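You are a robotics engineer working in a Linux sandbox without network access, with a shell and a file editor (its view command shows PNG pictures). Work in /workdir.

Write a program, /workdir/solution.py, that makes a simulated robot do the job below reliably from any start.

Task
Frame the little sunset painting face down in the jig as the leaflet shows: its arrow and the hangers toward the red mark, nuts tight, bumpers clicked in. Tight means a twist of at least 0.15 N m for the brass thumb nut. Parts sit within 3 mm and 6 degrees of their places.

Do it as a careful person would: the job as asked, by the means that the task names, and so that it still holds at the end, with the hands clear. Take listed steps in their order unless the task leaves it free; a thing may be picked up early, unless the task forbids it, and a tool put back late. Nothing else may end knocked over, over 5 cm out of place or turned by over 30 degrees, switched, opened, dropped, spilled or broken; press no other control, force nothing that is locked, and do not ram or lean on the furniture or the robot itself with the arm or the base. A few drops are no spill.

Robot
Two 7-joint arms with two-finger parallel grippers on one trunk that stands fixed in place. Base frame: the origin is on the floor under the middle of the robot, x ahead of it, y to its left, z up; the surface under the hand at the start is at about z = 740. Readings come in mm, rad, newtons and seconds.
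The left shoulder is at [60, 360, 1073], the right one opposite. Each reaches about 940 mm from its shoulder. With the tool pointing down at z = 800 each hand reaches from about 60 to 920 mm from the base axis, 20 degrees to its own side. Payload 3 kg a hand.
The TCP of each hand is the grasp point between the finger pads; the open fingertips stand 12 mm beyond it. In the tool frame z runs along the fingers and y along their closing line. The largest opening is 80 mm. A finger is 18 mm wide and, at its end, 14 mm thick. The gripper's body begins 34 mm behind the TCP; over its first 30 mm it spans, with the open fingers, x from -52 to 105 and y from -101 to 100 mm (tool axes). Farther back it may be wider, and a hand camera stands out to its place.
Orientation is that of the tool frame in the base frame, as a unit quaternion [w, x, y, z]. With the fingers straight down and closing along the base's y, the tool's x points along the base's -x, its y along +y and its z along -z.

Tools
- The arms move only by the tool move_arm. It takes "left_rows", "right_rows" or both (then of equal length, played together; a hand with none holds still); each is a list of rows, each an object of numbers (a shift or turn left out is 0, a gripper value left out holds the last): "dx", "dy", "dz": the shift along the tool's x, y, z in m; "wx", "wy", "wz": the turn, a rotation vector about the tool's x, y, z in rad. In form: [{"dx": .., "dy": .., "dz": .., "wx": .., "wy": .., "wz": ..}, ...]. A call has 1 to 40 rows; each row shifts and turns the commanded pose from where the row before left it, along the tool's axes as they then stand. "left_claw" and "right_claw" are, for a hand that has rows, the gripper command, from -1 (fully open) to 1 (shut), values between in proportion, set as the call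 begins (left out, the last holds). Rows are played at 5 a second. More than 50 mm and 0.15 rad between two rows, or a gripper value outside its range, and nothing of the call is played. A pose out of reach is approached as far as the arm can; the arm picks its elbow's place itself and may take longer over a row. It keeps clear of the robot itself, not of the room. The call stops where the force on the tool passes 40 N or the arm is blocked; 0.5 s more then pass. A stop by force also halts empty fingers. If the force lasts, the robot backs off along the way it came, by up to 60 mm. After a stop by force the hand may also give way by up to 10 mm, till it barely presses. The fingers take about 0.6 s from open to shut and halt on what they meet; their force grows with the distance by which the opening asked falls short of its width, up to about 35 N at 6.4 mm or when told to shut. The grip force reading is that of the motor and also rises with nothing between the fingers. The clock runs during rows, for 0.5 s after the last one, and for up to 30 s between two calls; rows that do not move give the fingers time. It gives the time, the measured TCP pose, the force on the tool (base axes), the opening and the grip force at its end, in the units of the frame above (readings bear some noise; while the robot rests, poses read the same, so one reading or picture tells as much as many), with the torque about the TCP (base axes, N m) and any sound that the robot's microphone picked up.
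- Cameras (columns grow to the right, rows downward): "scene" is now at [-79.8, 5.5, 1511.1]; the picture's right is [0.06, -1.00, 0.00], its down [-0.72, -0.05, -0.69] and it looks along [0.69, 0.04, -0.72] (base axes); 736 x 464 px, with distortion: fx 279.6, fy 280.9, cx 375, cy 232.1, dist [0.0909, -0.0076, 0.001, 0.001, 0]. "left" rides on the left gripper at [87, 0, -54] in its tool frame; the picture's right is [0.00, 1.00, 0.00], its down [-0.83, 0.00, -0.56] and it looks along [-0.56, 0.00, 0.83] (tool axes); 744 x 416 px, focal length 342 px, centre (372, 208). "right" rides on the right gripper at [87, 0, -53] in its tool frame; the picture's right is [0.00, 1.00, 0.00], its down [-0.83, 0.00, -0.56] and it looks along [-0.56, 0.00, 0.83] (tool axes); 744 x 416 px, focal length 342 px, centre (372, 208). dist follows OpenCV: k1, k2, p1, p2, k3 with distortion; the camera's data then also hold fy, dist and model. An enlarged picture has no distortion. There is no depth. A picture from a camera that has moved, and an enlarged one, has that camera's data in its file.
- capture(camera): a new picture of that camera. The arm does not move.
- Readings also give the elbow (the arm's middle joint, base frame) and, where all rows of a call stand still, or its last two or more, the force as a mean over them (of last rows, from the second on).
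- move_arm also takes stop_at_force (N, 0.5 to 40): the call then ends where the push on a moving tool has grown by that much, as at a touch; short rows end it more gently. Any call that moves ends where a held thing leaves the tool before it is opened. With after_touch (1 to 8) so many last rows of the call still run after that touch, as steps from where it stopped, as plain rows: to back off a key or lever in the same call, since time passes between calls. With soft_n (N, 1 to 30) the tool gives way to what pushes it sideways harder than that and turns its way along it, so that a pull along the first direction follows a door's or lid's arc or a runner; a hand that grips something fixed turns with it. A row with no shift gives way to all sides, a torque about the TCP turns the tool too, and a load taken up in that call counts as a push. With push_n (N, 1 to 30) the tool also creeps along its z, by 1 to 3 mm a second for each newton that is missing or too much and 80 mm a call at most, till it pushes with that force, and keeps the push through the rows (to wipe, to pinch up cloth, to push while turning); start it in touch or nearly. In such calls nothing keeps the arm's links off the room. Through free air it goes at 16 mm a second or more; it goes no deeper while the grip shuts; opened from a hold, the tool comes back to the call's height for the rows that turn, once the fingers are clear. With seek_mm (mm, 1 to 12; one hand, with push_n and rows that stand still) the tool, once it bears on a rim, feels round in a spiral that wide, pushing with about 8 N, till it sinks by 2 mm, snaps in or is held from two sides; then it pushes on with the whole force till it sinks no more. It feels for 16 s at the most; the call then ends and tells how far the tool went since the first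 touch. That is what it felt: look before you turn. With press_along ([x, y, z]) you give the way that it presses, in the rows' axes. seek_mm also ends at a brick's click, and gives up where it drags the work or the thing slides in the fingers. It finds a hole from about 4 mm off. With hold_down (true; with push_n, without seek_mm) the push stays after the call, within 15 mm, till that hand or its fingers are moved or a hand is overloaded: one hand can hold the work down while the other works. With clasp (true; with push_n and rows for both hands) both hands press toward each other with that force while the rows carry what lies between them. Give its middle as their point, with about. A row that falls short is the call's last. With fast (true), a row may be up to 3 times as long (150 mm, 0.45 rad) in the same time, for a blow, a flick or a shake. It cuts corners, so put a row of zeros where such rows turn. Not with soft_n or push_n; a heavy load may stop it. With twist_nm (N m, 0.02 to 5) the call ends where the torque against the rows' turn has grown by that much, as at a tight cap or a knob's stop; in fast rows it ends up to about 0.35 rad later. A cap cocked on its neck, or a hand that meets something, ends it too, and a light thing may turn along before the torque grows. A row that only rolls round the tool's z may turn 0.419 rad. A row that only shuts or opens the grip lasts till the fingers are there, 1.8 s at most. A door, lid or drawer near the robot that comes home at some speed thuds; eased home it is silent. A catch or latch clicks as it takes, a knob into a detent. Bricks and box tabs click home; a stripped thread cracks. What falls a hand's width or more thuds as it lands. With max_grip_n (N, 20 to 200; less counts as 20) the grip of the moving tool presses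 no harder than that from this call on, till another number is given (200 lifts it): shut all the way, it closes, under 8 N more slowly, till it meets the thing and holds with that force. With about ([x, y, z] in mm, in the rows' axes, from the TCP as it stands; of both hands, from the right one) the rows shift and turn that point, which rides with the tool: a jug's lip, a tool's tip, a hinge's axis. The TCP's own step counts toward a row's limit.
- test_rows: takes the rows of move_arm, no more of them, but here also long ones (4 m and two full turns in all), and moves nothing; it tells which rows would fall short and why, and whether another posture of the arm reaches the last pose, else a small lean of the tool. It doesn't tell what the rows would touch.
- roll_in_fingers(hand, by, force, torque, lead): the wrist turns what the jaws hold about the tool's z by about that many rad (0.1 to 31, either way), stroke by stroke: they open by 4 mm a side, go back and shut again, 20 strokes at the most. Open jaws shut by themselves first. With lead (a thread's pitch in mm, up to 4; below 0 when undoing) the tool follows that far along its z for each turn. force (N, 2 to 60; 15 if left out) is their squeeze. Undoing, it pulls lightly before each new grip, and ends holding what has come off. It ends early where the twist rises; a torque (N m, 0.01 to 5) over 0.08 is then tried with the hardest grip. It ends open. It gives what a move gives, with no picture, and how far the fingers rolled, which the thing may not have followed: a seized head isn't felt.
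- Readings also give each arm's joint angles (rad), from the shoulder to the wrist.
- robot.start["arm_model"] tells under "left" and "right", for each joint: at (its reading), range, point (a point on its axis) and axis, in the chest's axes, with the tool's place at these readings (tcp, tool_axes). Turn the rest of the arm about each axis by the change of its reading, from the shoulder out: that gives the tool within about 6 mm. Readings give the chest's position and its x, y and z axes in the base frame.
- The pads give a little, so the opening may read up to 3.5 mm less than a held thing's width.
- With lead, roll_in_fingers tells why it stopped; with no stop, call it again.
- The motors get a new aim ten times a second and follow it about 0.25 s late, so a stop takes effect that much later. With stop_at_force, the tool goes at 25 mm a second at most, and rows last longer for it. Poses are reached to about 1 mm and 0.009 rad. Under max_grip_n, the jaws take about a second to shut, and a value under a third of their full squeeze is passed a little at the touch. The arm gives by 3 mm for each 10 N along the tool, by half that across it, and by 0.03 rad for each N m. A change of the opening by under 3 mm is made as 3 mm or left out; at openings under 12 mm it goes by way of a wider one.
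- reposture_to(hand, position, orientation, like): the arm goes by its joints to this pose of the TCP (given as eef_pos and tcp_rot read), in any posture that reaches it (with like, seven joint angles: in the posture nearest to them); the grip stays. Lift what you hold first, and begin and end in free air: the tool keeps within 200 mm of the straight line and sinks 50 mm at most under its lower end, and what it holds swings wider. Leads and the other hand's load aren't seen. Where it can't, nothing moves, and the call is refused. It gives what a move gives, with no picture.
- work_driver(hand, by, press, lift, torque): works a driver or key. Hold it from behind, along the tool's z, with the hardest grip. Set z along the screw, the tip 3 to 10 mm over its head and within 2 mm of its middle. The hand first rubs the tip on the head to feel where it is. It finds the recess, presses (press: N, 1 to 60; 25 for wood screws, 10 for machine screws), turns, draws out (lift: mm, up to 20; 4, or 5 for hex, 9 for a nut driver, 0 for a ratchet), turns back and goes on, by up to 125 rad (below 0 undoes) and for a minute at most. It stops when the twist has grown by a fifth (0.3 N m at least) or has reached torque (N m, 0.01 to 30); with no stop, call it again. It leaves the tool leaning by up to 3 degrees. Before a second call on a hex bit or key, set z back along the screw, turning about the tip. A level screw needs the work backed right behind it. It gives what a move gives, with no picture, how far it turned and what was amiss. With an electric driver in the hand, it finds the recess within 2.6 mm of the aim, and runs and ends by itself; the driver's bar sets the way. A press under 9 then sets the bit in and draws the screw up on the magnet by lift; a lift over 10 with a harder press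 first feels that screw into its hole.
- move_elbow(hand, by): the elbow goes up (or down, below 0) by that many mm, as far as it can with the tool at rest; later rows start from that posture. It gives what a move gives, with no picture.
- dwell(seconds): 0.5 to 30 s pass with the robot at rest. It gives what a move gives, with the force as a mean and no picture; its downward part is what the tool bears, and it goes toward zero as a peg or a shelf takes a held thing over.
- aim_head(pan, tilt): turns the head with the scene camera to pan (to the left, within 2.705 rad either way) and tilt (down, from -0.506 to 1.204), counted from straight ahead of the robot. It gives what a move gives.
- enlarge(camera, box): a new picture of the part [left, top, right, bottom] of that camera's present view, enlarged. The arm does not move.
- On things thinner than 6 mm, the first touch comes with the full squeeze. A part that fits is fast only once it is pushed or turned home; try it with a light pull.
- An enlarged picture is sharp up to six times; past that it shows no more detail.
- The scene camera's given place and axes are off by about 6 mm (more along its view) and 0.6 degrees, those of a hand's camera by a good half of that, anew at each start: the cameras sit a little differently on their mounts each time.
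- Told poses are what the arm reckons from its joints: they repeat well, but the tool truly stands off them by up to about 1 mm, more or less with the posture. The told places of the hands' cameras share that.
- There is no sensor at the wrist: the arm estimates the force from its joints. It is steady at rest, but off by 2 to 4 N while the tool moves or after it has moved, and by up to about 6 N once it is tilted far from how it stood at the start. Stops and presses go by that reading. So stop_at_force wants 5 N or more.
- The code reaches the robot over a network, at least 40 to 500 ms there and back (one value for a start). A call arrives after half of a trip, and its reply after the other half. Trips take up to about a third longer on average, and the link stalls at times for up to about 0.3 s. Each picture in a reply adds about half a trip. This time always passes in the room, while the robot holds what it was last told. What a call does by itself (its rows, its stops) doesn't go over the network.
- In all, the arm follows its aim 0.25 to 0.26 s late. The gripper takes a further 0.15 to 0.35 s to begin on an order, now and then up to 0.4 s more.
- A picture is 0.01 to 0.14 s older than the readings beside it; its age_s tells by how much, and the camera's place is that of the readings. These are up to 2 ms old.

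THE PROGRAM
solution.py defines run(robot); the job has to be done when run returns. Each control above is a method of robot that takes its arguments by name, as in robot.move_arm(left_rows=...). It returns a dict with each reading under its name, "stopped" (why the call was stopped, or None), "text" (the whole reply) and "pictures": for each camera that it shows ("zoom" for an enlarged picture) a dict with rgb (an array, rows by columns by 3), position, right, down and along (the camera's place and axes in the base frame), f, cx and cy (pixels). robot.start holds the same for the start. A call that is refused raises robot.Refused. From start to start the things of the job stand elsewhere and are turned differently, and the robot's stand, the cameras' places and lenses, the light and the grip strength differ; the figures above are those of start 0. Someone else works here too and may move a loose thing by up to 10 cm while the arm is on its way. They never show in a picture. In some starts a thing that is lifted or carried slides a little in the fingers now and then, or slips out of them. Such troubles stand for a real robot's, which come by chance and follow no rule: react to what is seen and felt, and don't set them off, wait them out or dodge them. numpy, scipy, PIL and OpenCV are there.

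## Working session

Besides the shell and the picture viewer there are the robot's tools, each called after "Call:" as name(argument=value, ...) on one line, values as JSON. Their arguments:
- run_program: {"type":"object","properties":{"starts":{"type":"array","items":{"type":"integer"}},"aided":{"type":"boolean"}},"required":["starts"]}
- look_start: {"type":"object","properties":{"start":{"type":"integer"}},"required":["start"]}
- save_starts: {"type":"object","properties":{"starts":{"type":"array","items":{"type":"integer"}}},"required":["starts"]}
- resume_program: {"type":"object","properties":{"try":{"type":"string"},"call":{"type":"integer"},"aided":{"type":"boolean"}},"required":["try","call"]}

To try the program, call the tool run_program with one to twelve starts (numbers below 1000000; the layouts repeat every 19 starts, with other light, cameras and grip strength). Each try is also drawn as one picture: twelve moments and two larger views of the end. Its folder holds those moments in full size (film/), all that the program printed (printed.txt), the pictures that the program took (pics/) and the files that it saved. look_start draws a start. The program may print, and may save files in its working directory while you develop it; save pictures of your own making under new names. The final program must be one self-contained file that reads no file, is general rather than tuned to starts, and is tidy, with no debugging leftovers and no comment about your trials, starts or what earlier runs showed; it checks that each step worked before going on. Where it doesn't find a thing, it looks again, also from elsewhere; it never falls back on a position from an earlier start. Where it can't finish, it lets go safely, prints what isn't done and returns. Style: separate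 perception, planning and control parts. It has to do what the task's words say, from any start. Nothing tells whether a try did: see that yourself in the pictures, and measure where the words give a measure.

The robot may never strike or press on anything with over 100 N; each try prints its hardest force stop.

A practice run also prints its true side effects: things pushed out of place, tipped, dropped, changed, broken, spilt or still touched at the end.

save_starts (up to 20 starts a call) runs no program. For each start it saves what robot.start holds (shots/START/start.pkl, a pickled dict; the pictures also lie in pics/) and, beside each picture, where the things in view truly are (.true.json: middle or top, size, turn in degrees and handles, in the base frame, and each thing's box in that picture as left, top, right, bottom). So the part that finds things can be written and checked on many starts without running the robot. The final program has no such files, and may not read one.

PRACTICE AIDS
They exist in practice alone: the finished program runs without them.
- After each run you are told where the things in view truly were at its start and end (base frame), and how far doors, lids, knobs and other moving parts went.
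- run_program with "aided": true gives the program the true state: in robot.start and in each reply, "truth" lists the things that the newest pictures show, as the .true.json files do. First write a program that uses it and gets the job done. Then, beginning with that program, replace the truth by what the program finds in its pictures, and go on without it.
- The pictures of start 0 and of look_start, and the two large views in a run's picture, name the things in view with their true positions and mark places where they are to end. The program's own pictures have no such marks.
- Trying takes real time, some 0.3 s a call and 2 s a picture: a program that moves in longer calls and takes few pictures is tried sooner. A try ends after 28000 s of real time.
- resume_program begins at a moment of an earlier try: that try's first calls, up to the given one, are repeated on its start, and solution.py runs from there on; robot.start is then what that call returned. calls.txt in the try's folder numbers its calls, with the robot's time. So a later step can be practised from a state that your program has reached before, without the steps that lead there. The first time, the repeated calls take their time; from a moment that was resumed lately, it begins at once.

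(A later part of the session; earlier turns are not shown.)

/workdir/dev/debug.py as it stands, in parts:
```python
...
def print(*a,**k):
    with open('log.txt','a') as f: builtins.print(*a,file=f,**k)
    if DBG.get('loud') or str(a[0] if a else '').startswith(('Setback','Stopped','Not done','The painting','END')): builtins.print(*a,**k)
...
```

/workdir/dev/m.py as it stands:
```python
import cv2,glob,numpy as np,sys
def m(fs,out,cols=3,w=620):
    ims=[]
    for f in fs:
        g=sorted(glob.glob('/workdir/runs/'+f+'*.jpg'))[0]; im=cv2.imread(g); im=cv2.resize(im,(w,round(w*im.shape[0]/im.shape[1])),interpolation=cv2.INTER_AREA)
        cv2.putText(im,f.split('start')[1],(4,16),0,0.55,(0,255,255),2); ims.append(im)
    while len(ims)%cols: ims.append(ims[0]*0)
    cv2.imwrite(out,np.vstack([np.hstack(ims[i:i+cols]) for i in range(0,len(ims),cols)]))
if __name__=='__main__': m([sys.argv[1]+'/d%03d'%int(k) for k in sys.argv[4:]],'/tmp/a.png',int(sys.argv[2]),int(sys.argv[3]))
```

```bash
cd /workdir; n=$(grep -n "slipped" runs/053_start159/log.txt | head -1 | cut -d: -f1); tail -n +$((n-8)) runs/053_start159/log.txt | grep -v "sighted\|seated" | cut -c1-170 | head -150
```

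```text
  height ('nut', 1) 0.3
  skew 1 -1.22
[767 d165] nut [465. -21. 751.] left lean 0 w22 -> (array([434., -94., 759.]), 0)
  d166_examine_nut s=0.88/0.89 [-0.1 -0.7  0.7 -0.3  0.   0. ]
  d167_examine_nut s=0.92/0.95 [ 0.   0.3 -0.4  0.1 -0.  -0. ]
  closed take 18.9
STOP[776] move_arm stopped in row 5 (left hand): the held thing left the tool; the commanded pose is now the measured one
[777 d167] ! [465. -20. 821.]
Setback: the nut slipped out of the fingers.
CHECKPOINT sb1 call 777 t=1270.3 real=3107
bu66/1.0 bu61/1.0 cl45/1.8 bu44/1.0 cl50/1.14 nu71 bu50/1.5 bu49/1.0 bu44/1.0 | missing {} ['ji', 'le', 'ea', 'ra', 'bo']
[788 d169] nut [446.  -7. 745.] left lean 0 w22 -> ('nut', 0)
  d170_examine_nut s=0.83/0.98 [ -0.2   0.5  11.  180.    3.5   0. ]
[791 d170] nut [445.  -7. 745.] left lean 0 w22 -> (array([434., -89., 759.]), 0)
  d171_examine_nut s=0.85/0.98 [ 0.2 -0.1 -0.  -0.   0.   0. ]
  d172_examine_nut s=0.81/0.93 [-0.  -0.2  0.  -0.   0.  -0. ]
  closed take 19.2
  d173_load_nut s=0.81/0.95 [-0.   0.2 -0.  -0.1  0.  -0. ]
  d174_examine_nut s=0.83/0.95 [ 0.4 -0.4 -0.  -0.   0.   0. ]
[808 d174] nut [435. -89. 754.] left lean 46 w22 -> (array([440., -89., 761.]), 12)
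  d175_examine_nut s=0.80/0.89 [-0.1  0.3 -0.   0.  -0.  -0. ]
  d176_examine_nut s=0.81/0.92 [-0.1 -0.1 -0.  -0.   0.  -0. ]
  closed take 19.2
  d177_load_nut s=0.80/0.88 [ 0.  -0.1 -0.1 -0.   0.   0. ]
  d178_examine_nut s=0.83/0.90 [ 0.7 -0.  -3.2  0.   0.  -0. ]
[826 d178] nut [437. -89. 759.] left lean 46 w22 -> (array([435., -89., 752.]), 12)
  d179_examine_nut s=0.65/0.95 [ 0.1 -0.3  1.2 -4.6  0.8 -0. ]
  d180_examine_nut s=0.76/0.88 [ 0.2  0.4 -0.4  4.6 -1.   0. ]
  closed take 19.2
  d181_load_nut s=0.85/0.91 [-0.   0.1 -0.1 -0.1  0.1 -0. ]
STOP[838] reposture_to stopped (left hand): the held thing left the tool; the commanded pose is now the measured one
HEARD[838] thud
HEARD[839] thud
[839 d181] ! [437. -90. 870.]
Setback: the nut slipped out of the fingers.
CHECKPOINT sb2 call 839 t=1385.3 real=3253
bu66/1.0 bu61/1.0 cl45/1.8 cl50/1.14 bu50/1.5 bu50/1.0 | missing {'nut': 1} ['ji', 'le', 'ea', 'ra', 'bo']
bu66/1.0 bu61/1.0 cl45/1.8 cl50/1.14 bu50/1.0 | missing {'nut': 1} ['ji', 'le', 'ea', 'ra', 'bo']
bu66/1.0 bu61/1.0 cl45/1.8 cl50/1.14 cl50/1.23 nu63/0.28 bu50/1.0 bu50/1.0 bu50/1.0 bu50/1.4 bu45/1.10 | missing {} ['ji', 'le', 'ea', 'ra', 'bo']
[867 d187] nut [606.  85. 784.] left lean 0 w22 -> (array([706., 183., 743.]), 0)
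  d188_examine_nut s=0.49/0.69 [ 17.5   1.5  13.5   0.1 -84.4  -0. ]
[870 d188] ! [606.  85. 784.]
Setback: the nut is not where it was.
CHECKPOINT sb3 call 870 t=1492.5 real=3430
bu66/1.0 bu61/1.0 cl45/1.8 cl50/1.23 bu50/1.0 bu50/1.0 bu50/1.0 bu50/1.4 cl50/1.0 cl50/1.4 bu50/1.1 nu51/0.29 bu50/1.0 bu50/1.0 | missing {'nut': 1} ['ji', 'le', 'ea', 'r
bu66/1.0 bu61/1.0 cl45/1.8 cl50/1.23 bu50/1.0 bu50/1.0 bu50/1.0 bu50/1.4 cl50/1.0 cl50/1.4 bu50/1.1 bu50/1.0 bu50/1.0 nu52/1.0 | missing {'nut': 1} ['ji', 'le', 'ea', 'ra
bu66/1.0 bu61/1.0 cl45/1.8 cl50/1.23 bu50/1.0 bu50/1.0 bu50/1.0 bu50/1.4 cl50/1.0 cl50/1.4 bu50/1.0 | missing {'nut': 1} ['ji', 'le', 'ea', 'ra', 'bo']
bu66/1.0 bu61/1.0 cl45/1.8 cl50/1.0 cl50/1.4 cl50/1.9 cl50/1.17 bu50/1.0 nu59/0.28 bu50/1.0 bu48/1.0 bu50/1.4 bu44/1.10 | missing {} ['ji', 'le', 'ea', 'ra', 'bo']
[906 d196] nut [606.  85. 785.] right lean 0 w22 -> (array([590., -53., 743.]), 0)
  d197_examine_nut s=0.57/0.74 [ 2.2  2.  -3.5 -1.7 -2.4 -0. ]
  d198_examine_nut s=0.54/0.50 [-2.2  0.2 -0.4 -1.9 -8.9 -0. ]
  closed take 0.0
[915 d198] ! [603.  82. 782.]
Setback: the fingers missed the nut.
CHECKPOINT sb4 call 915 t=1631.1 real=3664
bu66/1.0 bu61/1.0 cl45/1.8 cl50/1.9 cl50/1.17 bu50/1.0 bu50/1.0 bu48/1.0 bu50/1.4 cl50/1.7 cl41/1.28 nu44/0.42 bu45/1.10 | missing {'nut': 1} ['ji', 'le', 'ea', 'ra', 'bo
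bu66/1.0 bu61/1.0 cl45/1.8 cl50/1.9 cl50/1.17 bu50/1.0 bu50/1.0 bu48/1.0 bu50/1.4 cl50/1.7 cl41/1.28 bu45/1.10 nu53/1.0 | missing {'nut': 1} ['ji', 'le', 'ea', 'ra', 'bo'
bu66/1.0 bu61/1.0 cl45/1.8 cl50/1.9 cl50/1.17 bu50/1.0 bu50/1.0 bu48/1.0 bu50/1.4 cl50/1.7 cl41/1.28 bu50/1.0 | missing {'nut': 1} ['ji', 'le', 'ea', 'ra', 'bo']
bu66/1.0 bu61/1.0 cl45/1.8 cl50/1.7 cl41/1.28 bu50/1.10 bu50/1.0 bu50/1.0 bu50/1.10 bu50/1.4 | missing {'nut': 1} ['ji', 'le', 'ea', 'ra', 'bo']
bu66/1.0 bu61/1.0 cl45/1.8 bu50/1.10 bu50/1.0 bu50/1.0 bu50/1.10 bu50/1.4 cl50/1.0 cl50/1.15 cl50/1.0 | missing {'nut': 1} ['ji', 'le', 'ea', 'ra', 'bo']
bu66/1.0 bu61/1.0 cl45/1.8 bu50/1.0 bu50/1.0 bu50/1.10 bu50/1.4 nu43/1.30 nu42/1.8 | missing {'nut': 1} ['ji', 'le', 'ea', 'ra', 'bo']
bu66/1.0 bu61/1.0 cl45/1.8 bu50/1.0 bu50/1.0 bu50/1.10 bu50/1.4 nu42/1.8 nu57/1.0 | missing {} ['ji', 'le', 'ea', 'ra', 'bo']
[985 d212] nut [602. 217. 787.] left lean 46 w22 -> (array([607., 372., 744.]), 12)
  d213_examine_nut s=0.51/0.89 [-0.  -0.3 -1.  -1.2  0.1  0. ]
[990 d213] nut [601. 218. 787.] left lean 46 w22 -> (array([607., 372., 743.]), 12)
  d214_examine_nut s=0.50/0.85 [-0.  -0.4 -0.1 -0.8  0.1  0. ]
[993 d214] ! [601. 218. 787.]
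Setback: the nut is not where it was.
CHECKPOINT sb5 call 993 t=1882.3 real=4058
bu66/1.0 bu61/1.0 cl45/1.8 bu50/1.0 bu50/1.0 bu50/1.10 bu50/1.4 cl47/1.12 bu50/1.0 nu47/0.29 bu46/1.0 | missing {'nut': 1} ['ji', 'le', 'ea', 'ra', 'bo']
bu66/1.0 bu61/1.0 cl45/1.8 bu50/1.0 bu50/1.0 bu50/1.10 bu50/1.4 cl47/1.12 bu50/1.0 bu46/1.0 nu54/1.0 | missing {'nut': 1} ['ji', 'le', 'ea', 'ra', 'bo']
bu66/1.0 bu61/1.0 cl45/1.8 bu50/1.0 bu50/1.0 bu50/1.4 cl47/1.12 bu50/1.0 bu46/1.0 bu50/1.0 bu41/1.0 | missing {'nut': 1} ['ji', 'le', 'ea', 'ra', 'bo']
bu66/1.0 bu61/1.0 cl45/1.8 cl47/1.12 bu46/1.0 cl50/1.8 nu59/0.29 bu50/1.0 bu50/1.0 bu50/1.3 bu50/1.2 bu50/1.11 bu48/1.0 | missing {} ['ji', 'le', 'ea', 'ra', 'bo']
[1029 d222] nut [605.  86. 783.] right lean 7 w22 -> (array([590., -53., 742.]), 0)
  d223_examine_nut s=0.49/0.78 [-5.1  3.5  5.2  3.4 27.7  0. ]
[1033 d223] ! [605.  86. 783.]
Setback: the nut is not where it was.
bu66/1.0 bu61/1.0 cl45/1.8 bu46/1.0 cl50/1.8 bu50/1.0 bu50/1.0 bu50/1.3 bu48/1.0 cl50/1.0 cl50/1.13 cl50/1.12 bu50/1.0 nu51/0.29 bu44/1.1 bu43/1.0 | missing {'nut': 1} ['
bu66/1.0 bu61/1.0 cl45/1.8 bu46/1.0 cl50/1.8 bu50/1.0 bu50/1.0 bu50/1.3 bu48/1.0 cl50/1.0 cl50/1.13 cl50/1.12 bu50/1.0 bu44/1.1 bu43/1.0 nu53/1.0 | missing {'nut': 1} ['j
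bu66/1.0 bu61/1.0 cl45/1.8 bu46/1.0 cl50/1.8 bu50/1.0 bu50/1.0 bu50/1.3 bu48/1.0 cl50/1.0 cl50/1.13 cl50/1.12 bu43/1.0 bu49/1.5 bu44/1.0 | missing {'nut': 1} ['ji', 'le',
bu66/1.0 bu61/1.0 cl45/1.8 bu46/1.0 cl50/1.0 cl50/1.13 cl50/1.12 bu43/1.0 cl50/1.15 bu50/1.0 bu50/1.0 bu50/1.2 bu41/1.9 | missing {'nut': 1} ['ji', 'le', 'ea', 'ra', 'bo'
bu66/1.0 bu61/1.0 cl45/1.8 bu46/1.0 cl50/1.15 bu50/1.0 bu50/1.0 bu50/1.2 bu41/1.9 cl50/1.4 cl50/1.19 cl50/1.4 | missing {'nut': 1} ['ji', 'le', 'ea', 'ra', 'bo']
bu66/1.0 bu61/1.0 cl45/1.8 cl50/1.15 bu50/1.0 bu50/1.0 bu50/1.2 cl50/1.11 bu50/1.0 nu44/1.31 | missing {'nut': 1} ['ji', 'le', 'ea', 'ra', 'bo']
bu66/1.0 bu61/1.0 cl45/1.8 cl50/1.15 bu50/1.0 bu50/1.0 bu50/1.2 cl50/1.11 bu50/1.0 nu56/1.0 | missing {} ['ji', 'le', 'ea', 'ra', 'bo']
[1100 d237] nut [601. 217. 787.] right lean 46 w22 -> (array([435., -89., 752.]), 12)
  d238_examine_nut s=0.47/0.76 [ 0.   0.  -1.6  0.5  0.1  0. ]
[1104 d238] ! [601. 217. 787.]
Setback: the nut is not where it was.
bu66/1.0 bu61/1.0 cl45/1.8 cl50/1.15 bu50/1.0 bu50/1.0 bu50/1.2 cl50/1.12 cl50/1.0 bu50/1.0 nu45/0.31 bu46/1.0 bu45/1.14 nu41/1.37 | missing {'nut': 1} ['ji', 'le', 'ea',
bu66/1.0 bu61/1.0 cl45/1.8 cl50/1.15 bu50/1.0 bu50/1.0 bu50/1.2 cl50/1.12 cl50/1.0 bu50/1.0 bu46/1.0 bu45/1.14 nu41/1.37 nu52/1.0 | missing {'nut': 1} ['ji', 'le', 'ea', 
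bu66/1.0 bu61/1.0 cl45/1.8 cl50/1.15 bu50/1.0 bu50/1.0 bu50/1.2 cl50/1.12 cl50/1.0 bu50/1.0 bu46/1.0 bu45/1.14 | missing {'nut': 1} ['ji', 'le', 'ea', 'ra', 'bo']
bu66/1.0 bu61/1.0 cl45/1.8 cl50/1.15 bu50/1.0 bu50/1.0 cl50/1.12 cl50/1.0 bu50/1.0 bu46/1.0 bu45/1.14 | missing {'nut': 1} ['ji', 'le', 'ea', 'ra', 'bo']
bu66/1.0 bu61/1.0 cl45/1.8 cl50/1.12 cl50/1.0 bu46/1.0 bu45/1.14 cl50/1.22 cl50/1.9 nu61/0.28 bu50/1.0 bu49/1.0 | missing {} ['ji', 'le', 'ea', 'ra', 'bo']
[1153 d248] nut [606.  85. 784.] left lean 14 w22 -> (array([710., 139., 741.]), 0)
  d249_examine_nut s=0.51/0.76 [ 0.8  2.2  1.4 -1.6 31.1  0. ]
[1156 d249] nut [603.  88. 783.] left lean 24 w22 -> (array([546., 375., 744.]), 0)
  d250_examine_nut s=0.35/0.74 [ 0.  -0.8  8.5  1.5  4.6  0. ]
[1159 d250] ! [603.  88. 783.]
Setback: the nut is not where it was.
bu66/1.0 bu61/1.0 cl45/1.8 bu46/1.0 bu45/1.14 cl50/1.22 cl50/1.9 bu50/1.0 bu49/1.0 cl50/1.0 bu50/1.13 nu52/1.34 bu50/1.0 bu45/1.0 | missing {'nut': 1} ['ji', 'le', 'ea', 
bu66/1.0 bu61/1.0 cl45/1.8 bu46/1.0 bu45/1.14 cl50/1.22 cl50/1.9 bu50/1.0 bu49/1.0 cl50/1.0 bu50/1.13 bu50/1.0 bu45/1.0 pe50/1.0 | missing {'nut': 1} ['ji', 'le', 'ea', '
bu66/1.0 bu61/1.0 cl45/1.8 bu46/1.0 bu45/1.14 cl50/1.22 cl50/1.9 bu50/1.0 bu49/1.0 cl50/1.0 bu50/1.0 bu50/1.0 bu50/1.3 | missing {'nut': 1} ['ji', 'le', 'ea', 'ra', 'bo']
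bu66/1.0 bu61/1.0 cl45/1.8 bu46/1.0 bu45/1.14 cl50/1.0 bu50/1.0 cl50/1.16 nu61/0.29 bu50/1.0 bu50/1.0 bu50/1.4 bu50/1.1 bu49/1.12 | missing {} ['ji', 'le', 'ea', 'ra', 'b
[1195 d258] nut [606.  85. 783.] left lean 14 w22 -> (array([710., 139., 741.]), 0)
  d259_examine_nut s=0.58/0.72 [ 2.6  1.2 -2.3  1.2  2.1  0. ]
  d260_examine_nut s=0.52/0.75 [-3.7  0.   1.7 -3.5 -5.  -0. ]
  closed take 0.0
[1203 d260] ! [604.  84. 784.]
Setback: the fingers missed the nut.
bu66/1.0 bu61/1.0 cl45/1.8 bu46/1.0 bu45/1.14 cl50/1.16 bu50/1.0 bu50/1.0 bu50/1.4 bu50/1.1 cl50/1.0 cl47/1.16 cl42/1.0 nu56/0.30 bu50/1.0 bu43/1.4 | missing {} ['ji', 'l
[1213 d262] nut [604. 209. 784.] left lean 0 w22 -> (array([546., 375., 743.]), 0)
  d263_examine_nut s=0.24/0.81 [ 2.   3.8  1.1  2.3 -1.5  0. ]
[1217 d263] ! [604. 209. 784.]
Setback: the nut is not where it was.
bu66/1.0 bu61/1.0 cl45/1.8 cl50/1.16 bu50/1.0 bu50/1.0 bu50/1.4 bu50/1.1 cl42/1.0 bu43/1.4 cl50/1.0 bu50/1.0 nu47/1.31 bu44/1.0 bu43/1.0 | missing {'nut': 1} ['ji', 'le',
bu66/1.0 bu61/1.0 cl45/1.8 cl50/1.16 bu50/1.0 bu50/1.0 bu50/1.4 bu50/1.1 cl42/1.0 bu43/1.4 cl50/1.0 bu50/1.0 bu44/1.0 bu43/1.0 nu54/1.5 | missing {'nut': 1} ['ji', 'le', 
bu66/1.0 bu61/1.0 cl45/1.8 cl50/1.16 bu50/1.0 bu50/1.0 bu50/1.4 bu50/1.1 cl50/1.0 bu50/1.0 bu44/1.0 bu43/1.0 | missing {'nut': 1} ['ji', 'le', 'ea', 'ra', 'bo']
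bu66/1.0 bu61/1.0 cl45/1.8 cl50/1.0 bu44/1.0 bu43/1.0 cl50/1.6 nu64/0.28 bu50/1.4 bu50/1.10 bu50/1.0 bu50/1.10 bu50/1.0 bu49/1.0 | missing {} ['ji', 'le', 'ea', 'ra', 'bo
[1253 d271] nut [606.  85. 784.] left lean 0 w22 -> (array([706., 183., 743.]), 0)
  d272_examine_nut s=0.52/0.66 [ 17.2   1.7  14.    3.3 -84.    0. ]
[1256 d272] nut [605.  99. 787.] left lean 24 w22 -> (array([546., 375., 744.]), 0)
  d273_examine_nut s=0.50/0.88 [-1.   3.   1.6  0.7 -3.7  0. ]
  d274_examine_nut s=0.49/0.77 [ 0.5 -0.7 -0.   0.  -1.2  0. ]
[1261 d274] ! [602.  97. 787.]
Setback: the nut is not where it was.
bu66/1.0 bu61/1.0 cl45/1.8 bu44/1.0 bu43/1.0 cl50/1.6 bu50/1.4 bu50/1.0 bu50/1.0 bu49/1.0 nu49/1.34 bu50/1.0 bu50/1.0 bu50/1.8 bu49/1.0 | missing {'nut': 1} ['ji', 'le', 
bu66/1.0 bu61/1.0 cl45/1.8 bu44/1.0 bu43/1.0 cl50/1.6 bu50/1.4 bu50/1.0 bu50/1.0 bu49/1.0 bu50/1.0 bu50/1.0 bu50/1.8 bu49/1.0 nu57/1.0 | missing {} ['ji', 'le', 'ea', 'ra
[1280 d278] nut [601. 215. 787.] left lean 46 w22 -> (array([607., 372., 744.]), 12)
  d279_examine_nut s=0.49/0.92 [ 0.   0.4 -0.6  2.5 -0.2  0. ]
[1285 d279] ! [601. 215. 787.]
Setback: the nut is not where it was.
bu66/1.0 bu61/1.0 cl45/1.8 cl50/1.6 bu50/1.4 bu50/1.0 bu50/1.0 bu49/1.0 bu50/1.0 bu50/1.0 bu49/1.0 cl50/1.6 bu50/1.0 cl40/1.7 bu50/1.4 nu45/0.30 bu43/1.0 bu41/1.0 | missi
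bu66/1.0 bu61/1.0 cl45/1.8 cl50/1.6 bu50/1.4 bu50/1.0 bu50/1.0 bu49/1.0 bu50/1.0 bu50/1.0 bu49/1.0 cl50/1.6 bu50/1.0 cl40/1.7 bu50/1.4 bu43/1.0 bu41/1.0 nu50/1.0 | missin
bu66/1.0 bu61/1.0 cl45/1.8 cl50/1.6 bu50/1.4 bu50/1.0 bu50/1.0 bu49/1.0 cl50/1.6 bu50/1.0 bu50/1.4 bu43/1.0 bu41/1.0 bu49/1.0 bu48/1.0 | missing {'nut': 1} ['ji', 'le', '
bu66/1.0 bu61/1.0 cl45/1.8 cl50/1.6 bu50/1.4 bu43/1.0 bu41/1.0 nu65/0.28 cl50/1.22 cl50/1.8 bu50/1.0 bu50/1.0 bu50/1.0 bu50/1.3 | missing {} ['ji', 'le', 'ea', 'ra', 'bo'
[1321 d287] nut [606.  84. 785.] left lean 0 w22 -> (array([706., 183., 743.]), 0)
  d288_examine_nut s=0.51/0.65 [ 17.7   2.3  13.5   2.9 -84.5   0. ]
[1324 d288] nut [604.  99. 787.] right lean 14 w22 -> (array([434., -89., 752.]), 0)
  d289_examine_nut s=0.53/0.89 [-13.5   0.7  22.5  -2.7 108.    0. ]
[1328 d289] nut [603.  82. 788.] left lean 36 w22 -> (array([710., 139., 743.]), 0)
  d290_examine_nut s=0.50/0.90 [ 4.1  1.8  4.2  1.1 10.9 -0. ]
[1332 d290] nut [602.  88. 787.] left lean 24 w22 -> (array([546., 375., 744.]), 0)
  d291_examine_nut s=0.30/0.92 [ 1.8  0.9  3.3 -1.4 -3.  -0. ]
[1335 d291] ! [602.  88. 787.]
Setback: the nut is not where it was.
bu66/1.0 bu61/1.0 cl45/1.8 bu50/1.4 bu43/1.0 bu41/1.0 cl50/1.22 cl50/1.8 bu50/1.0 bu50/1.0 bu50/1.0 bu50/1.3 bu50/1.0 bu50/1.3 nu48/1.34 bu50/1.6 bu46/1.0 | missing {'nut
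bu66/1.0 bu61/1.0 cl45/1.8 bu50/1.4 bu43/1.0 bu41/1.0 cl50/1.22 cl50/1.8 bu50/1.0 bu50/1.0 bu50/1.0 bu50/1.3 bu50/1.0 bu50/1.3 bu50/1.6 bu46/1.0 | missing {'nut': 1} ['ji
bu66/1.0 bu61/1.0 cl45/1.8 bu50/1.4 bu43/1.0 bu41/1.0 cl50/1.22 cl50/1.8 bu50/1.0 bu50/1.0 bu50/1.0 bu50/1.3 bu50/1.3 bu50/1.6 bu50/1.0 | missing {'nut': 1} ['ji', 'le', 
bu66/1.0 bu61/1.0 cl45/1.8 bu50/1.4 bu43/1.0 bu41/1.0 bu50/1.3 cl50/1.12 cl45/1.4 bu50/1.3 bu50/1.0 bu50/1.0 bu50/1.0 | missing {'nut': 1} ['ji', 'le', 'ea', 'ra', 'bo']
bu66/1.0 bu61/1.0 cl45/1.8 bu43/1.0 bu41/1.0 cl50/1.12 cl45/1.4 bu50/1.3 bu50/1.0 bu50/1.0 bu50/1.0 cl50/1.8 cl50/1.0 cl45/1.9 | missing {'nut': 1} ['ji', 'le', 'ea', 'ra
```

```bash
cd /workdir && ls runs/053_start159/film; python3 dev/m.py 053_start159 3 640 181 182 183 184 185 186 187 188 213; sed -n 836,842p runs/053_start159/calls.txt
```

```text
00_0s.png
01_47s.png
02_167s.png
03_263s.png
04_504s.png
05_769s.png
06_1054s.png
07_1321s.png
08_1871s.png
09_2319s.png
10_3020s.png
11_3191s.png
836 1382.0 s enlarge
837 1383.0 s move_arm
838 1383.7 s reposture_to
839 1385.3 s dwell
840 1388.1 s reposture_to
841 1390.7 s reposture_to
842 1391.9 s move_arm
```

View /tmp/a.png

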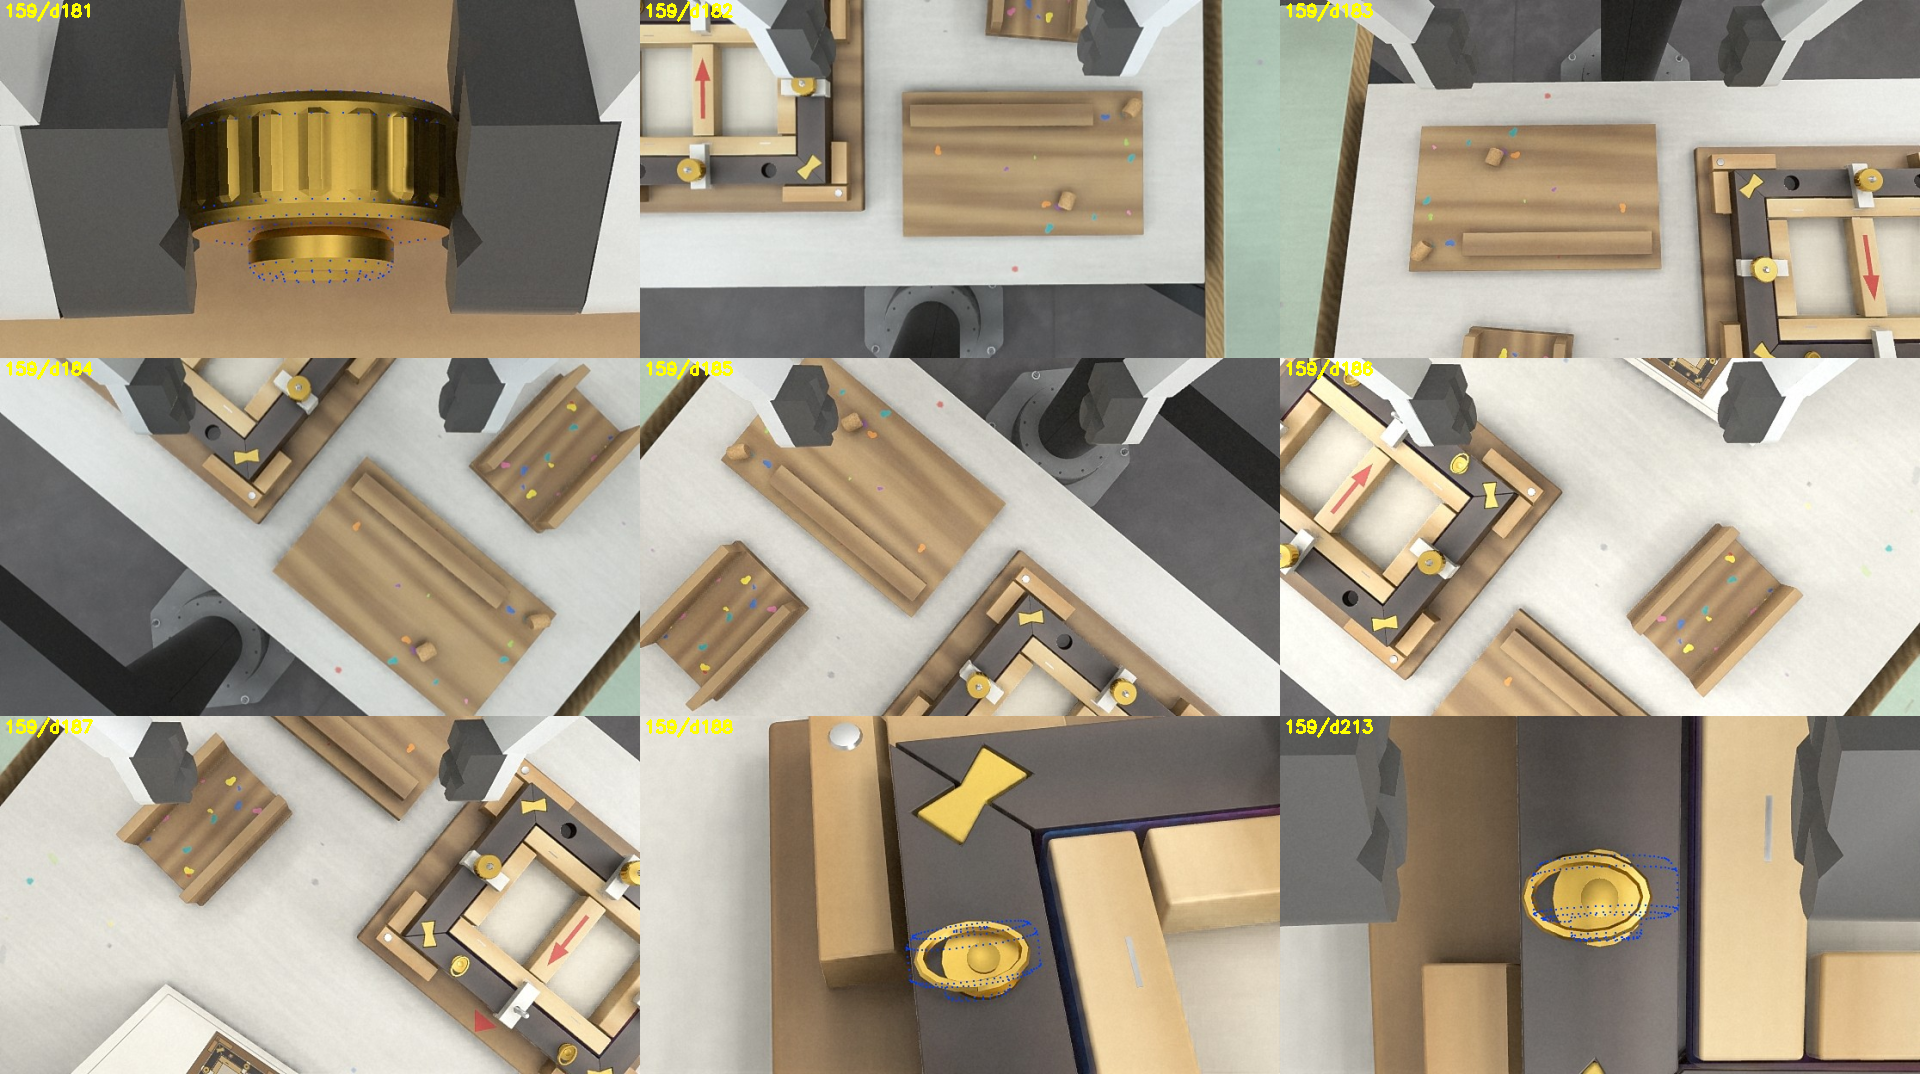

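View /workdir/runs/053_start159/film.png

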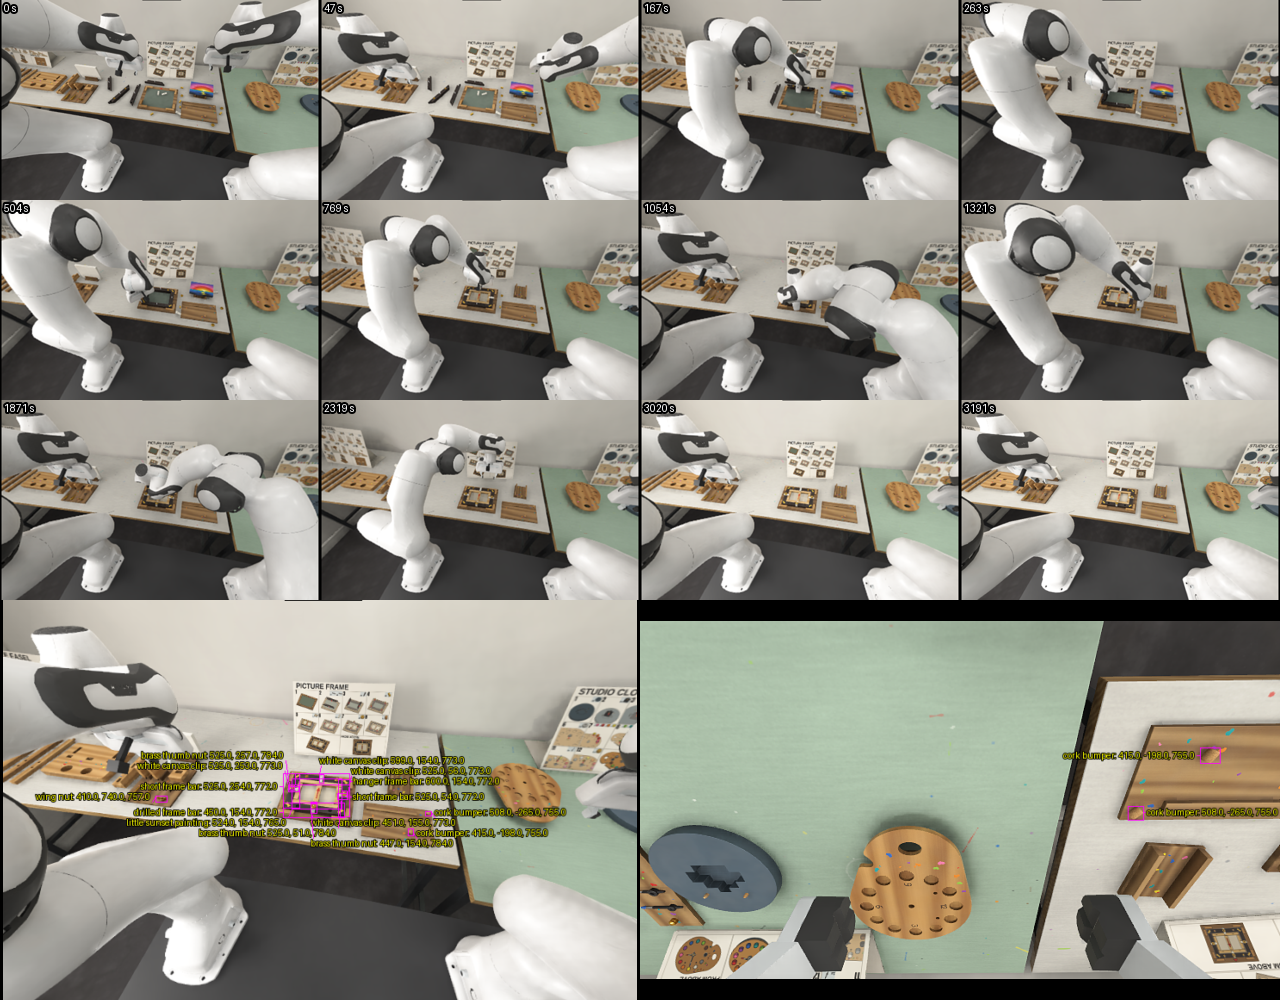

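```bash
cd /workdir && grep -n -B10 -A26 "painting sits askew" runs/053_start157/log.txt | cut -c1-150; for s in 158 164; do echo "== $s"; grep -n -B5 -A3 "STOP.*at 40" runs/053_start$s/log.txt | cut -c1-150; done
```

```text
144-  d077_sighted_hanger_bar s=0.79/0.86 [-0.1 -0.3 -0.  -0.   0.   0.2]
145-  d078_sighted_short_bar s=0.67/0.76 [ 0.   0.1 -0.   0.  -0.   0.1]
146-  height ('peg', 0) 0.0
147-CHECKPOINT pegs call 393 t=705.5 real=1915
148-pa100/2.0 cl78/0.12 cl70 bu84/1.0 bu85/1.0 nu72 nu71 nu70 nu66 cl84 cl96 | missing {} ['ji', 'le', 'ea', 'ra', 'bo']
149-  d081_sight_painting_painting s=0.76/0.97 [-0.1 -0.2  0.   0.  -0.   0.4]
150-  d082_sight_painting_painting s=0.71/0.94 [ 0.  -0.2  0.   0.  -0.  -0.2]
151-  closed hook_painting 16.0
152-  d083_load_painting s=0.42/0.27 [-20.9  -0.8  -0.   -0.1  -0.5  -0.4]
153-[414 d83] ! [ 714. -155.  915.]
154:Setback: the painting sits askew in the fingers.
155-CHECKPOINT sb4 call 414 t=739.5 real=1950
156-  d084_hand_over_painting s=0.29/0.79 [-1.1  1.  -1.9  0.5  1.6 -1.9]
157-  d085_hand_over_painting s=0.42/0.46 [ 0.5  0.2  2.2 -2.4 -2.  -0.5]
158-  closed hand_over 19.5
159-  d086_load_painting s=0.77/0.74 [ 1.5 -0.  -0.1  0.2  0.9  0.3]
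160-  d087_sighted_hanger_bar s=0.80/0.91 [-0.4  0.7  0.  -0.   0.  -0.4]
161-  d088_sighted_short_bar s=0.71/0.70 [ 0.5 -0.6  0.  -0.   0.   0. ]
162-  d089_sighted_drilled_bar s=0.00/0.00 [0. 0. 0. 0. 0. 0.]
163-  d090_sighted_short_bar s=0.78/0.85 [ 0.5 -0.8 -0.  -0.  -0.  -0.1]
164-  feel enter True 0.55 2.1
165-  feel enter True 0.65 4.2
166-  d091_sighted_hanger_bar s=0.89/0.75 [ 0.1 -0.1  0.   0.  -0.   0. ]
167-  d092_sighted_short_bar s=0.85/0.89 [-0.   0.5 -0.   0.   0.   0.2]
168-  d093_sighted_drilled_bar s=0.89/0.82 [ 0.1 -0.5  0.   0.  -0.  -0.2]
169-  d094_sighted_short_bar s=0.93/0.90 [-0.2  0.1  0.   0.   0.   0.2]
170-  d095_seated_painting s=0.71/0.88 [ 0.3  0.  -0.  -0.  -0.1 -0.4]
171-  height ('painting', 0) -0.02
172-CHECKPOINT painting call 446 t=804.1 real=2038
173-[446 d95] clip [ 556. -334.  756.] right lean 5 w14 -> ('clip', 3)
174-  d096_examine_clip s=0.95/0.90 [-0.8 -0.1  0.1  0.2  0.2  0.1]
175-  d097_examine_clip s=0.92/0.83 [-0.8 -0.1  0.  -0.5  0.2 -0. ]
176-  closed take 12.7
177-  d098_load_clip s=0.88/0.94 [ 0.7 -0.  -0.  -0.  -0.2 -0.2]
178-  d099_load_clip s=0.91/0.94 [ 0.5  0.  -0.1  0.  -1.8  0.1]
179-  d100_sighted_short_bar s=0.73/0.92 [-0.1  0.8 -0.   0.  -0.   0. ]
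180-  feel enter True 0.22 -0.5
== 158
75-  d044_load_peg s=0.96/0.96 [-0.1  0.   0.   0.   0.1 -0.1]
76-  d045_sighted_short_bar s=0.89/0.83 [ 0.3 -0.2  0.   0.   0.   0.2]
77-  d046_sighted_drilled_bar s=0.78/0.85 [-0.   0.3  0.   0.   0.  -0.2]
78-  feel enter True 0.0 0.2
79-  feel enter True 0.4 1.5
80:STOP[243] move_arm stopped in row 1 (right hand): the force on the tool passed its limit at 40 N (the readings are from after the
81-  d047_sighted_short_bar s=0.92/0.85 [ 0.  -0.1 -0.   0.   0.   0. ]
82-  d048_sighted_drilled_bar s=0.71/0.73 [ 0.2  0.   0.   0.   0.  -0.1]
83-  height ('peg', 1) 0.0
== 164
88-  d052_load_peg s=0.97/0.96 [-0.  -0.   0.  -0.   0.1  0. ]
89-  d053_sighted_hanger_bar s=0.87/0.83 [-0.2 -0.6 -0.  -0.   0.  -0. ]
90-  d054_sighted_short_bar s=0.75/0.77 [-0.5  0.1  0.   0.   0.  -0.2]
91-  feel enter True -0.12 -0.3
92-  feel enter True 0.18 -0.6
93:STOP[277] move_arm stopped in row 1 (left hand): the force on the tool passed its limit at 40 N (the readings are from after the 
94-  d055_sighted_hanger_bar s=0.89/0.83 [ 0.4 -0.  -0.   0.   0.   0.1]
95-  d056_sighted_short_bar s=0.72/0.80 [ 0.6  0.  -0.   0.   0.  -0.2]
96-  height ('peg', 0) 0.0
```

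```bash
cd /workdir && python3 - <<'E'
import glob,re
for f in sorted(glob.glob('runs/0[45][0-9]_*/log.txt')):
    L=open(f).read().split('\n')
    for i,l in enumerate(L):
        if 'slipped' in l and l.startswith('Setback'):
            st=[x for x in L[max(0,i-5):i] if x.startswith('STOP')]
            pl=[x for x in L[:i] if re.match(r'\[\d+ d\d+\] [a-zD]',x)]
            nxt=[x for x in L[i:] if re.match(r'\[\d+ d\d+\] [a-zD]',x)]
            print(f[5:17],l[13:24],(st[-1].split('] ')[1][:26] if st else '-'),L[i-1].split('!')[-1],'|',pl[-1].split('] ',1)[1][:32] if pl else '','|',nxt[0].split('] ',1)[1][:30] if nxt else '')
E
```

```text
042_start42/ clip slippe reposture_to stopped (righ  [ 460. -466.  863.] | clip [ 426. -524.  742.] right l | clip [ 611. -497.  742.] right
042_start42/ clip slippe reposture_to stopped (righ  [ 533. -521.  862.] | clip [ 408. -520.  745.] right l | clip [ 617. -479.  747.] right
042_start43/ peg slipped move_arm stopped in row 4   [499. 155. 795.] | peg [ 439. -116.  747.] right le | peg [408. 143. 747.] left lean
042_start46/ drilled bar move_arm stopped in row 3   [539. 346. 801.] | drilled bar [539. 347. 760.] lef | drilled bar [538. 346. 761.] l
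043_start50/ clip slippe reposture_to stopped (left  [705. 360. 864.] | clip [627. 201. 755.] left lean  | hanger bar [612. 461. 760.] le
044_start122 hanger bar  move_arm stopped in row 2   [517. 500. 877.] | hanger bar [519. 500. 760.] left | hanger bar [525. 516. 761.] le
044_start125 nut slipped move_arm stopped in row 5   [ 627. -444.  815.] | nut [ 627. -445.  746.] right le | nut [ 568. -433.  746.] right 
044_start125 nut slipped reposture_to stopped (left  [504. 187. 866.] | nut [490. 196. 746.] left lean 0 | DRAG nut [446.  67. 748.] righ
044_start125 nut slipped move_arm stopped in row 2   [526. 183. 871.] | nut [527. 183. 751.] left lean 4 | nut [507. 281. 746.] left lean
044_start130 hanger bar  move_arm stopped in row 4   [599. 206. 808.] | hanger bar [638. 697. 760.] left | 
045_start132 hanger bar  reposture_to stopped (left  [702. 117. 876.] | hanger bar [667. 437. 761.] left | hanger bar [687. 120. 778.] le
045_start132 nut slipped reposture_to stopped (left  [640. 112. 868.] | nut [ 574. -168.  754.] left lea | nut [666. -99. 745.] right lea
045_start135 short bar s move_arm stopped in row 5   [732. 371. 831.] | short bar [733. 370. 760.] left  | short bar [737. 378. 761.] lef
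045_start135 short bar s move_arm stopped in row 2   [737. 379. 878.] | short bar [737. 378. 761.] left  | short bar [732. 551. 759.] lef
045_start139 nut slipped move_arm stopped in row 2   [466. -14. 866.] | nut [464. -15. 746.] left lean 0 | nut [457.  14. 746.] left lean
049_start133 painting sl -  [ 806. -204.  916.] |  | painting [ 863. -320.  747.] r
050_start133 painting sl -  [ 801. -132.  941.] |  | 
051_start144 bumper slip reposture_to stopped (righ  [ 751. -166.  869.] | bumper [ 739. -113.  747.] right | bumper [ 751. -165.  747.] rig
051_start149 short bar s move_arm stopped in row 5   [490. 597. 830.] | short bar [490. 598. 760.] left  | short bar [490. 597. 761.] lef
051_start149 peg slipped move_arm stopped in row 3   [450. 306. 778.] | peg [572. -28. 746.] left lean 0 | clip [ 441. -178.  751.] left 
051_start151 drilled bar move_arm stopped in row 5   [669. 297. 830.] | drilled bar [669. 296. 760.] lef | drilled bar [668. 290. 760.] l
051_start151 peg slipped move_arm stopped in row 2   [ 778. -330.  863.] | peg [ 779. -331.  747.] right le | peg [ 778. -330.  747.] right 
051_start152 drilled bar reposture_to stopped (left  [726. 372. 878.] | drilled bar [745. 417. 760.] lef | drilled bar [737. 398. 760.] l
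051_start152 clip slippe reposture_to stopped (left  [810. 113. 846.] | clip [860.  92. 743.] left lean  | clip [843. 226. 743.] left lea
053_start156 bumper slip reposture_to stopped (righ  [ 567. -363.  863.] | bumper [ 554. -475.  749.] right | bumper [ 566. -442.  748.] rig
053_start157 clip slippe reposture_to stopped (left  [743. 203. 865.] | clip [592. 101. 756.] left lean  | DRAG clip [642. -45. 756.] rig
053_start159 nut slipped move_arm stopped in row 5   [465. -20. 821.] | nut [465. -21. 751.] left lean 0 | nut [446.  -7. 745.] left lean
053_start159 nut slipped reposture_to stopped (left  [437. -90. 870.] | nut [437. -89. 759.] left lean 4 | nut [606.  85. 784.] left lean
053_start161 drilled bar reposture_to stopped (left  [727. 338. 877.] | drilled bar [731. 349. 760.] lef | drilled bar [730. 346. 761.] l
053_start162 clip slippe reposture_to stopped (left  [557. 225. 864.] | clip [528. 267. 743.] left lean  | clip [741. -79. 746.] right le
053_start162 clip slippe reposture_to stopped (left  [ 579. -175.  862.] | clip [ 540. -213.  749.] left le | clip [ 588. -171.  752.] left 
053_start164 hanger bar  move_arm stopped in row 5   [612. 461. 830.] | hanger bar [611. 461. 760.] left | hanger bar [612. 462. 761.] le
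053_start164 hanger bar  move_arm stopped in row 5   [612. 462. 831.] | hanger bar [612. 462. 761.] left | hanger bar [612. 446. 756.] le
053_start164 peg slipped move_arm stopped in row 4   [582. -72. 818.] | peg [582. -72. 751.] left lean 1 | peg [ 575. -121.  754.] right 
053_start164 peg slipped reposture_to stopped (righ  [ 534. -147.  863.] | peg [ 534. -147.  754.] right le | peg [ 533. -152.  754.] left l
053_start164 nut slipped move_arm stopped in row 2   [ 670. -300.  864.] | nut [ 670. -302.  745.] right le | nut [ 536. -374.  745.] right 
053_start165 short bar s reposture_to stopped (left  [606. 389. 876.] | short bar [596. 414. 760.] left  | short bar [606. 394. 761.] lef
```

```bash
cd /workdir && python3 dev/m.py 053_start157 3 640 81 82 83 84 85 86; grep -h "load_painting\|hand_over_painting" runs/053_*/log.txt | cut -c1-90 | awk '{printf "%s ",$2; if ($1 ~ /load/ && ++n%2==0) print ""}'; grep -n "HANGERS" src/*.py
```

```text
s=0.91/0.71 s=0.78/0.88 s=0.77/0.91 s=0.76/0.78 
s=0.84/0.90 s=0.22/0.95 s=0.22/0.96 s=0.78/0.96 
s=0.42/0.27 s=0.29/0.79 s=0.42/0.46 s=0.77/0.74 
s=0.85/0.84 s=0.79/0.90 s=0.76/0.89 s=0.82/0.88 
s=0.92/0.96 s=0.75/0.92 s=0.70/0.85 s=0.81/0.97 
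s=0.90/0.85 s=0.70/0.89 s=0.74/0.88 s=0.81/0.90 
s=0.86/0.68 s=0.76/0.94 s=0.73/0.89 s=0.81/0.87 
s=0.86/0.91 s=0.78/0.92 s=0.79/0.92 s=0.80/0.94 
s=0.82/0.97 s=0.77/0.92 s=0.79/0.92 s=0.81/0.83 
s=0.85/0.85 s=0.76/0.91 s=0.78/0.92 s=0.80/0.96 
s=0.90/0.73 s=0.75/0.94 s=0.78/0.91 s=0.81/0.88 
s=0.82/0.96 s=0.74/0.94 s=0.80/0.92 s=0.78/0.92 
src/c_parts.py:12:HANGERS = [(x, STUD_INSET, BAR_HEIGHT + 2) for x in (-HOLE_OFFSET, HOLE_OFFSET)]
src/e_detect.py:162:        points = carry(match.body.pose, np.vstack([ring(circle(5, x, y, 8), z) for x, y, z in HANGERS]))
src/e_detect.py:425:    rings = [centre for body in known if body.shape is HANGER_BAR for centre in carry(body.pose, HANGERS)]
```

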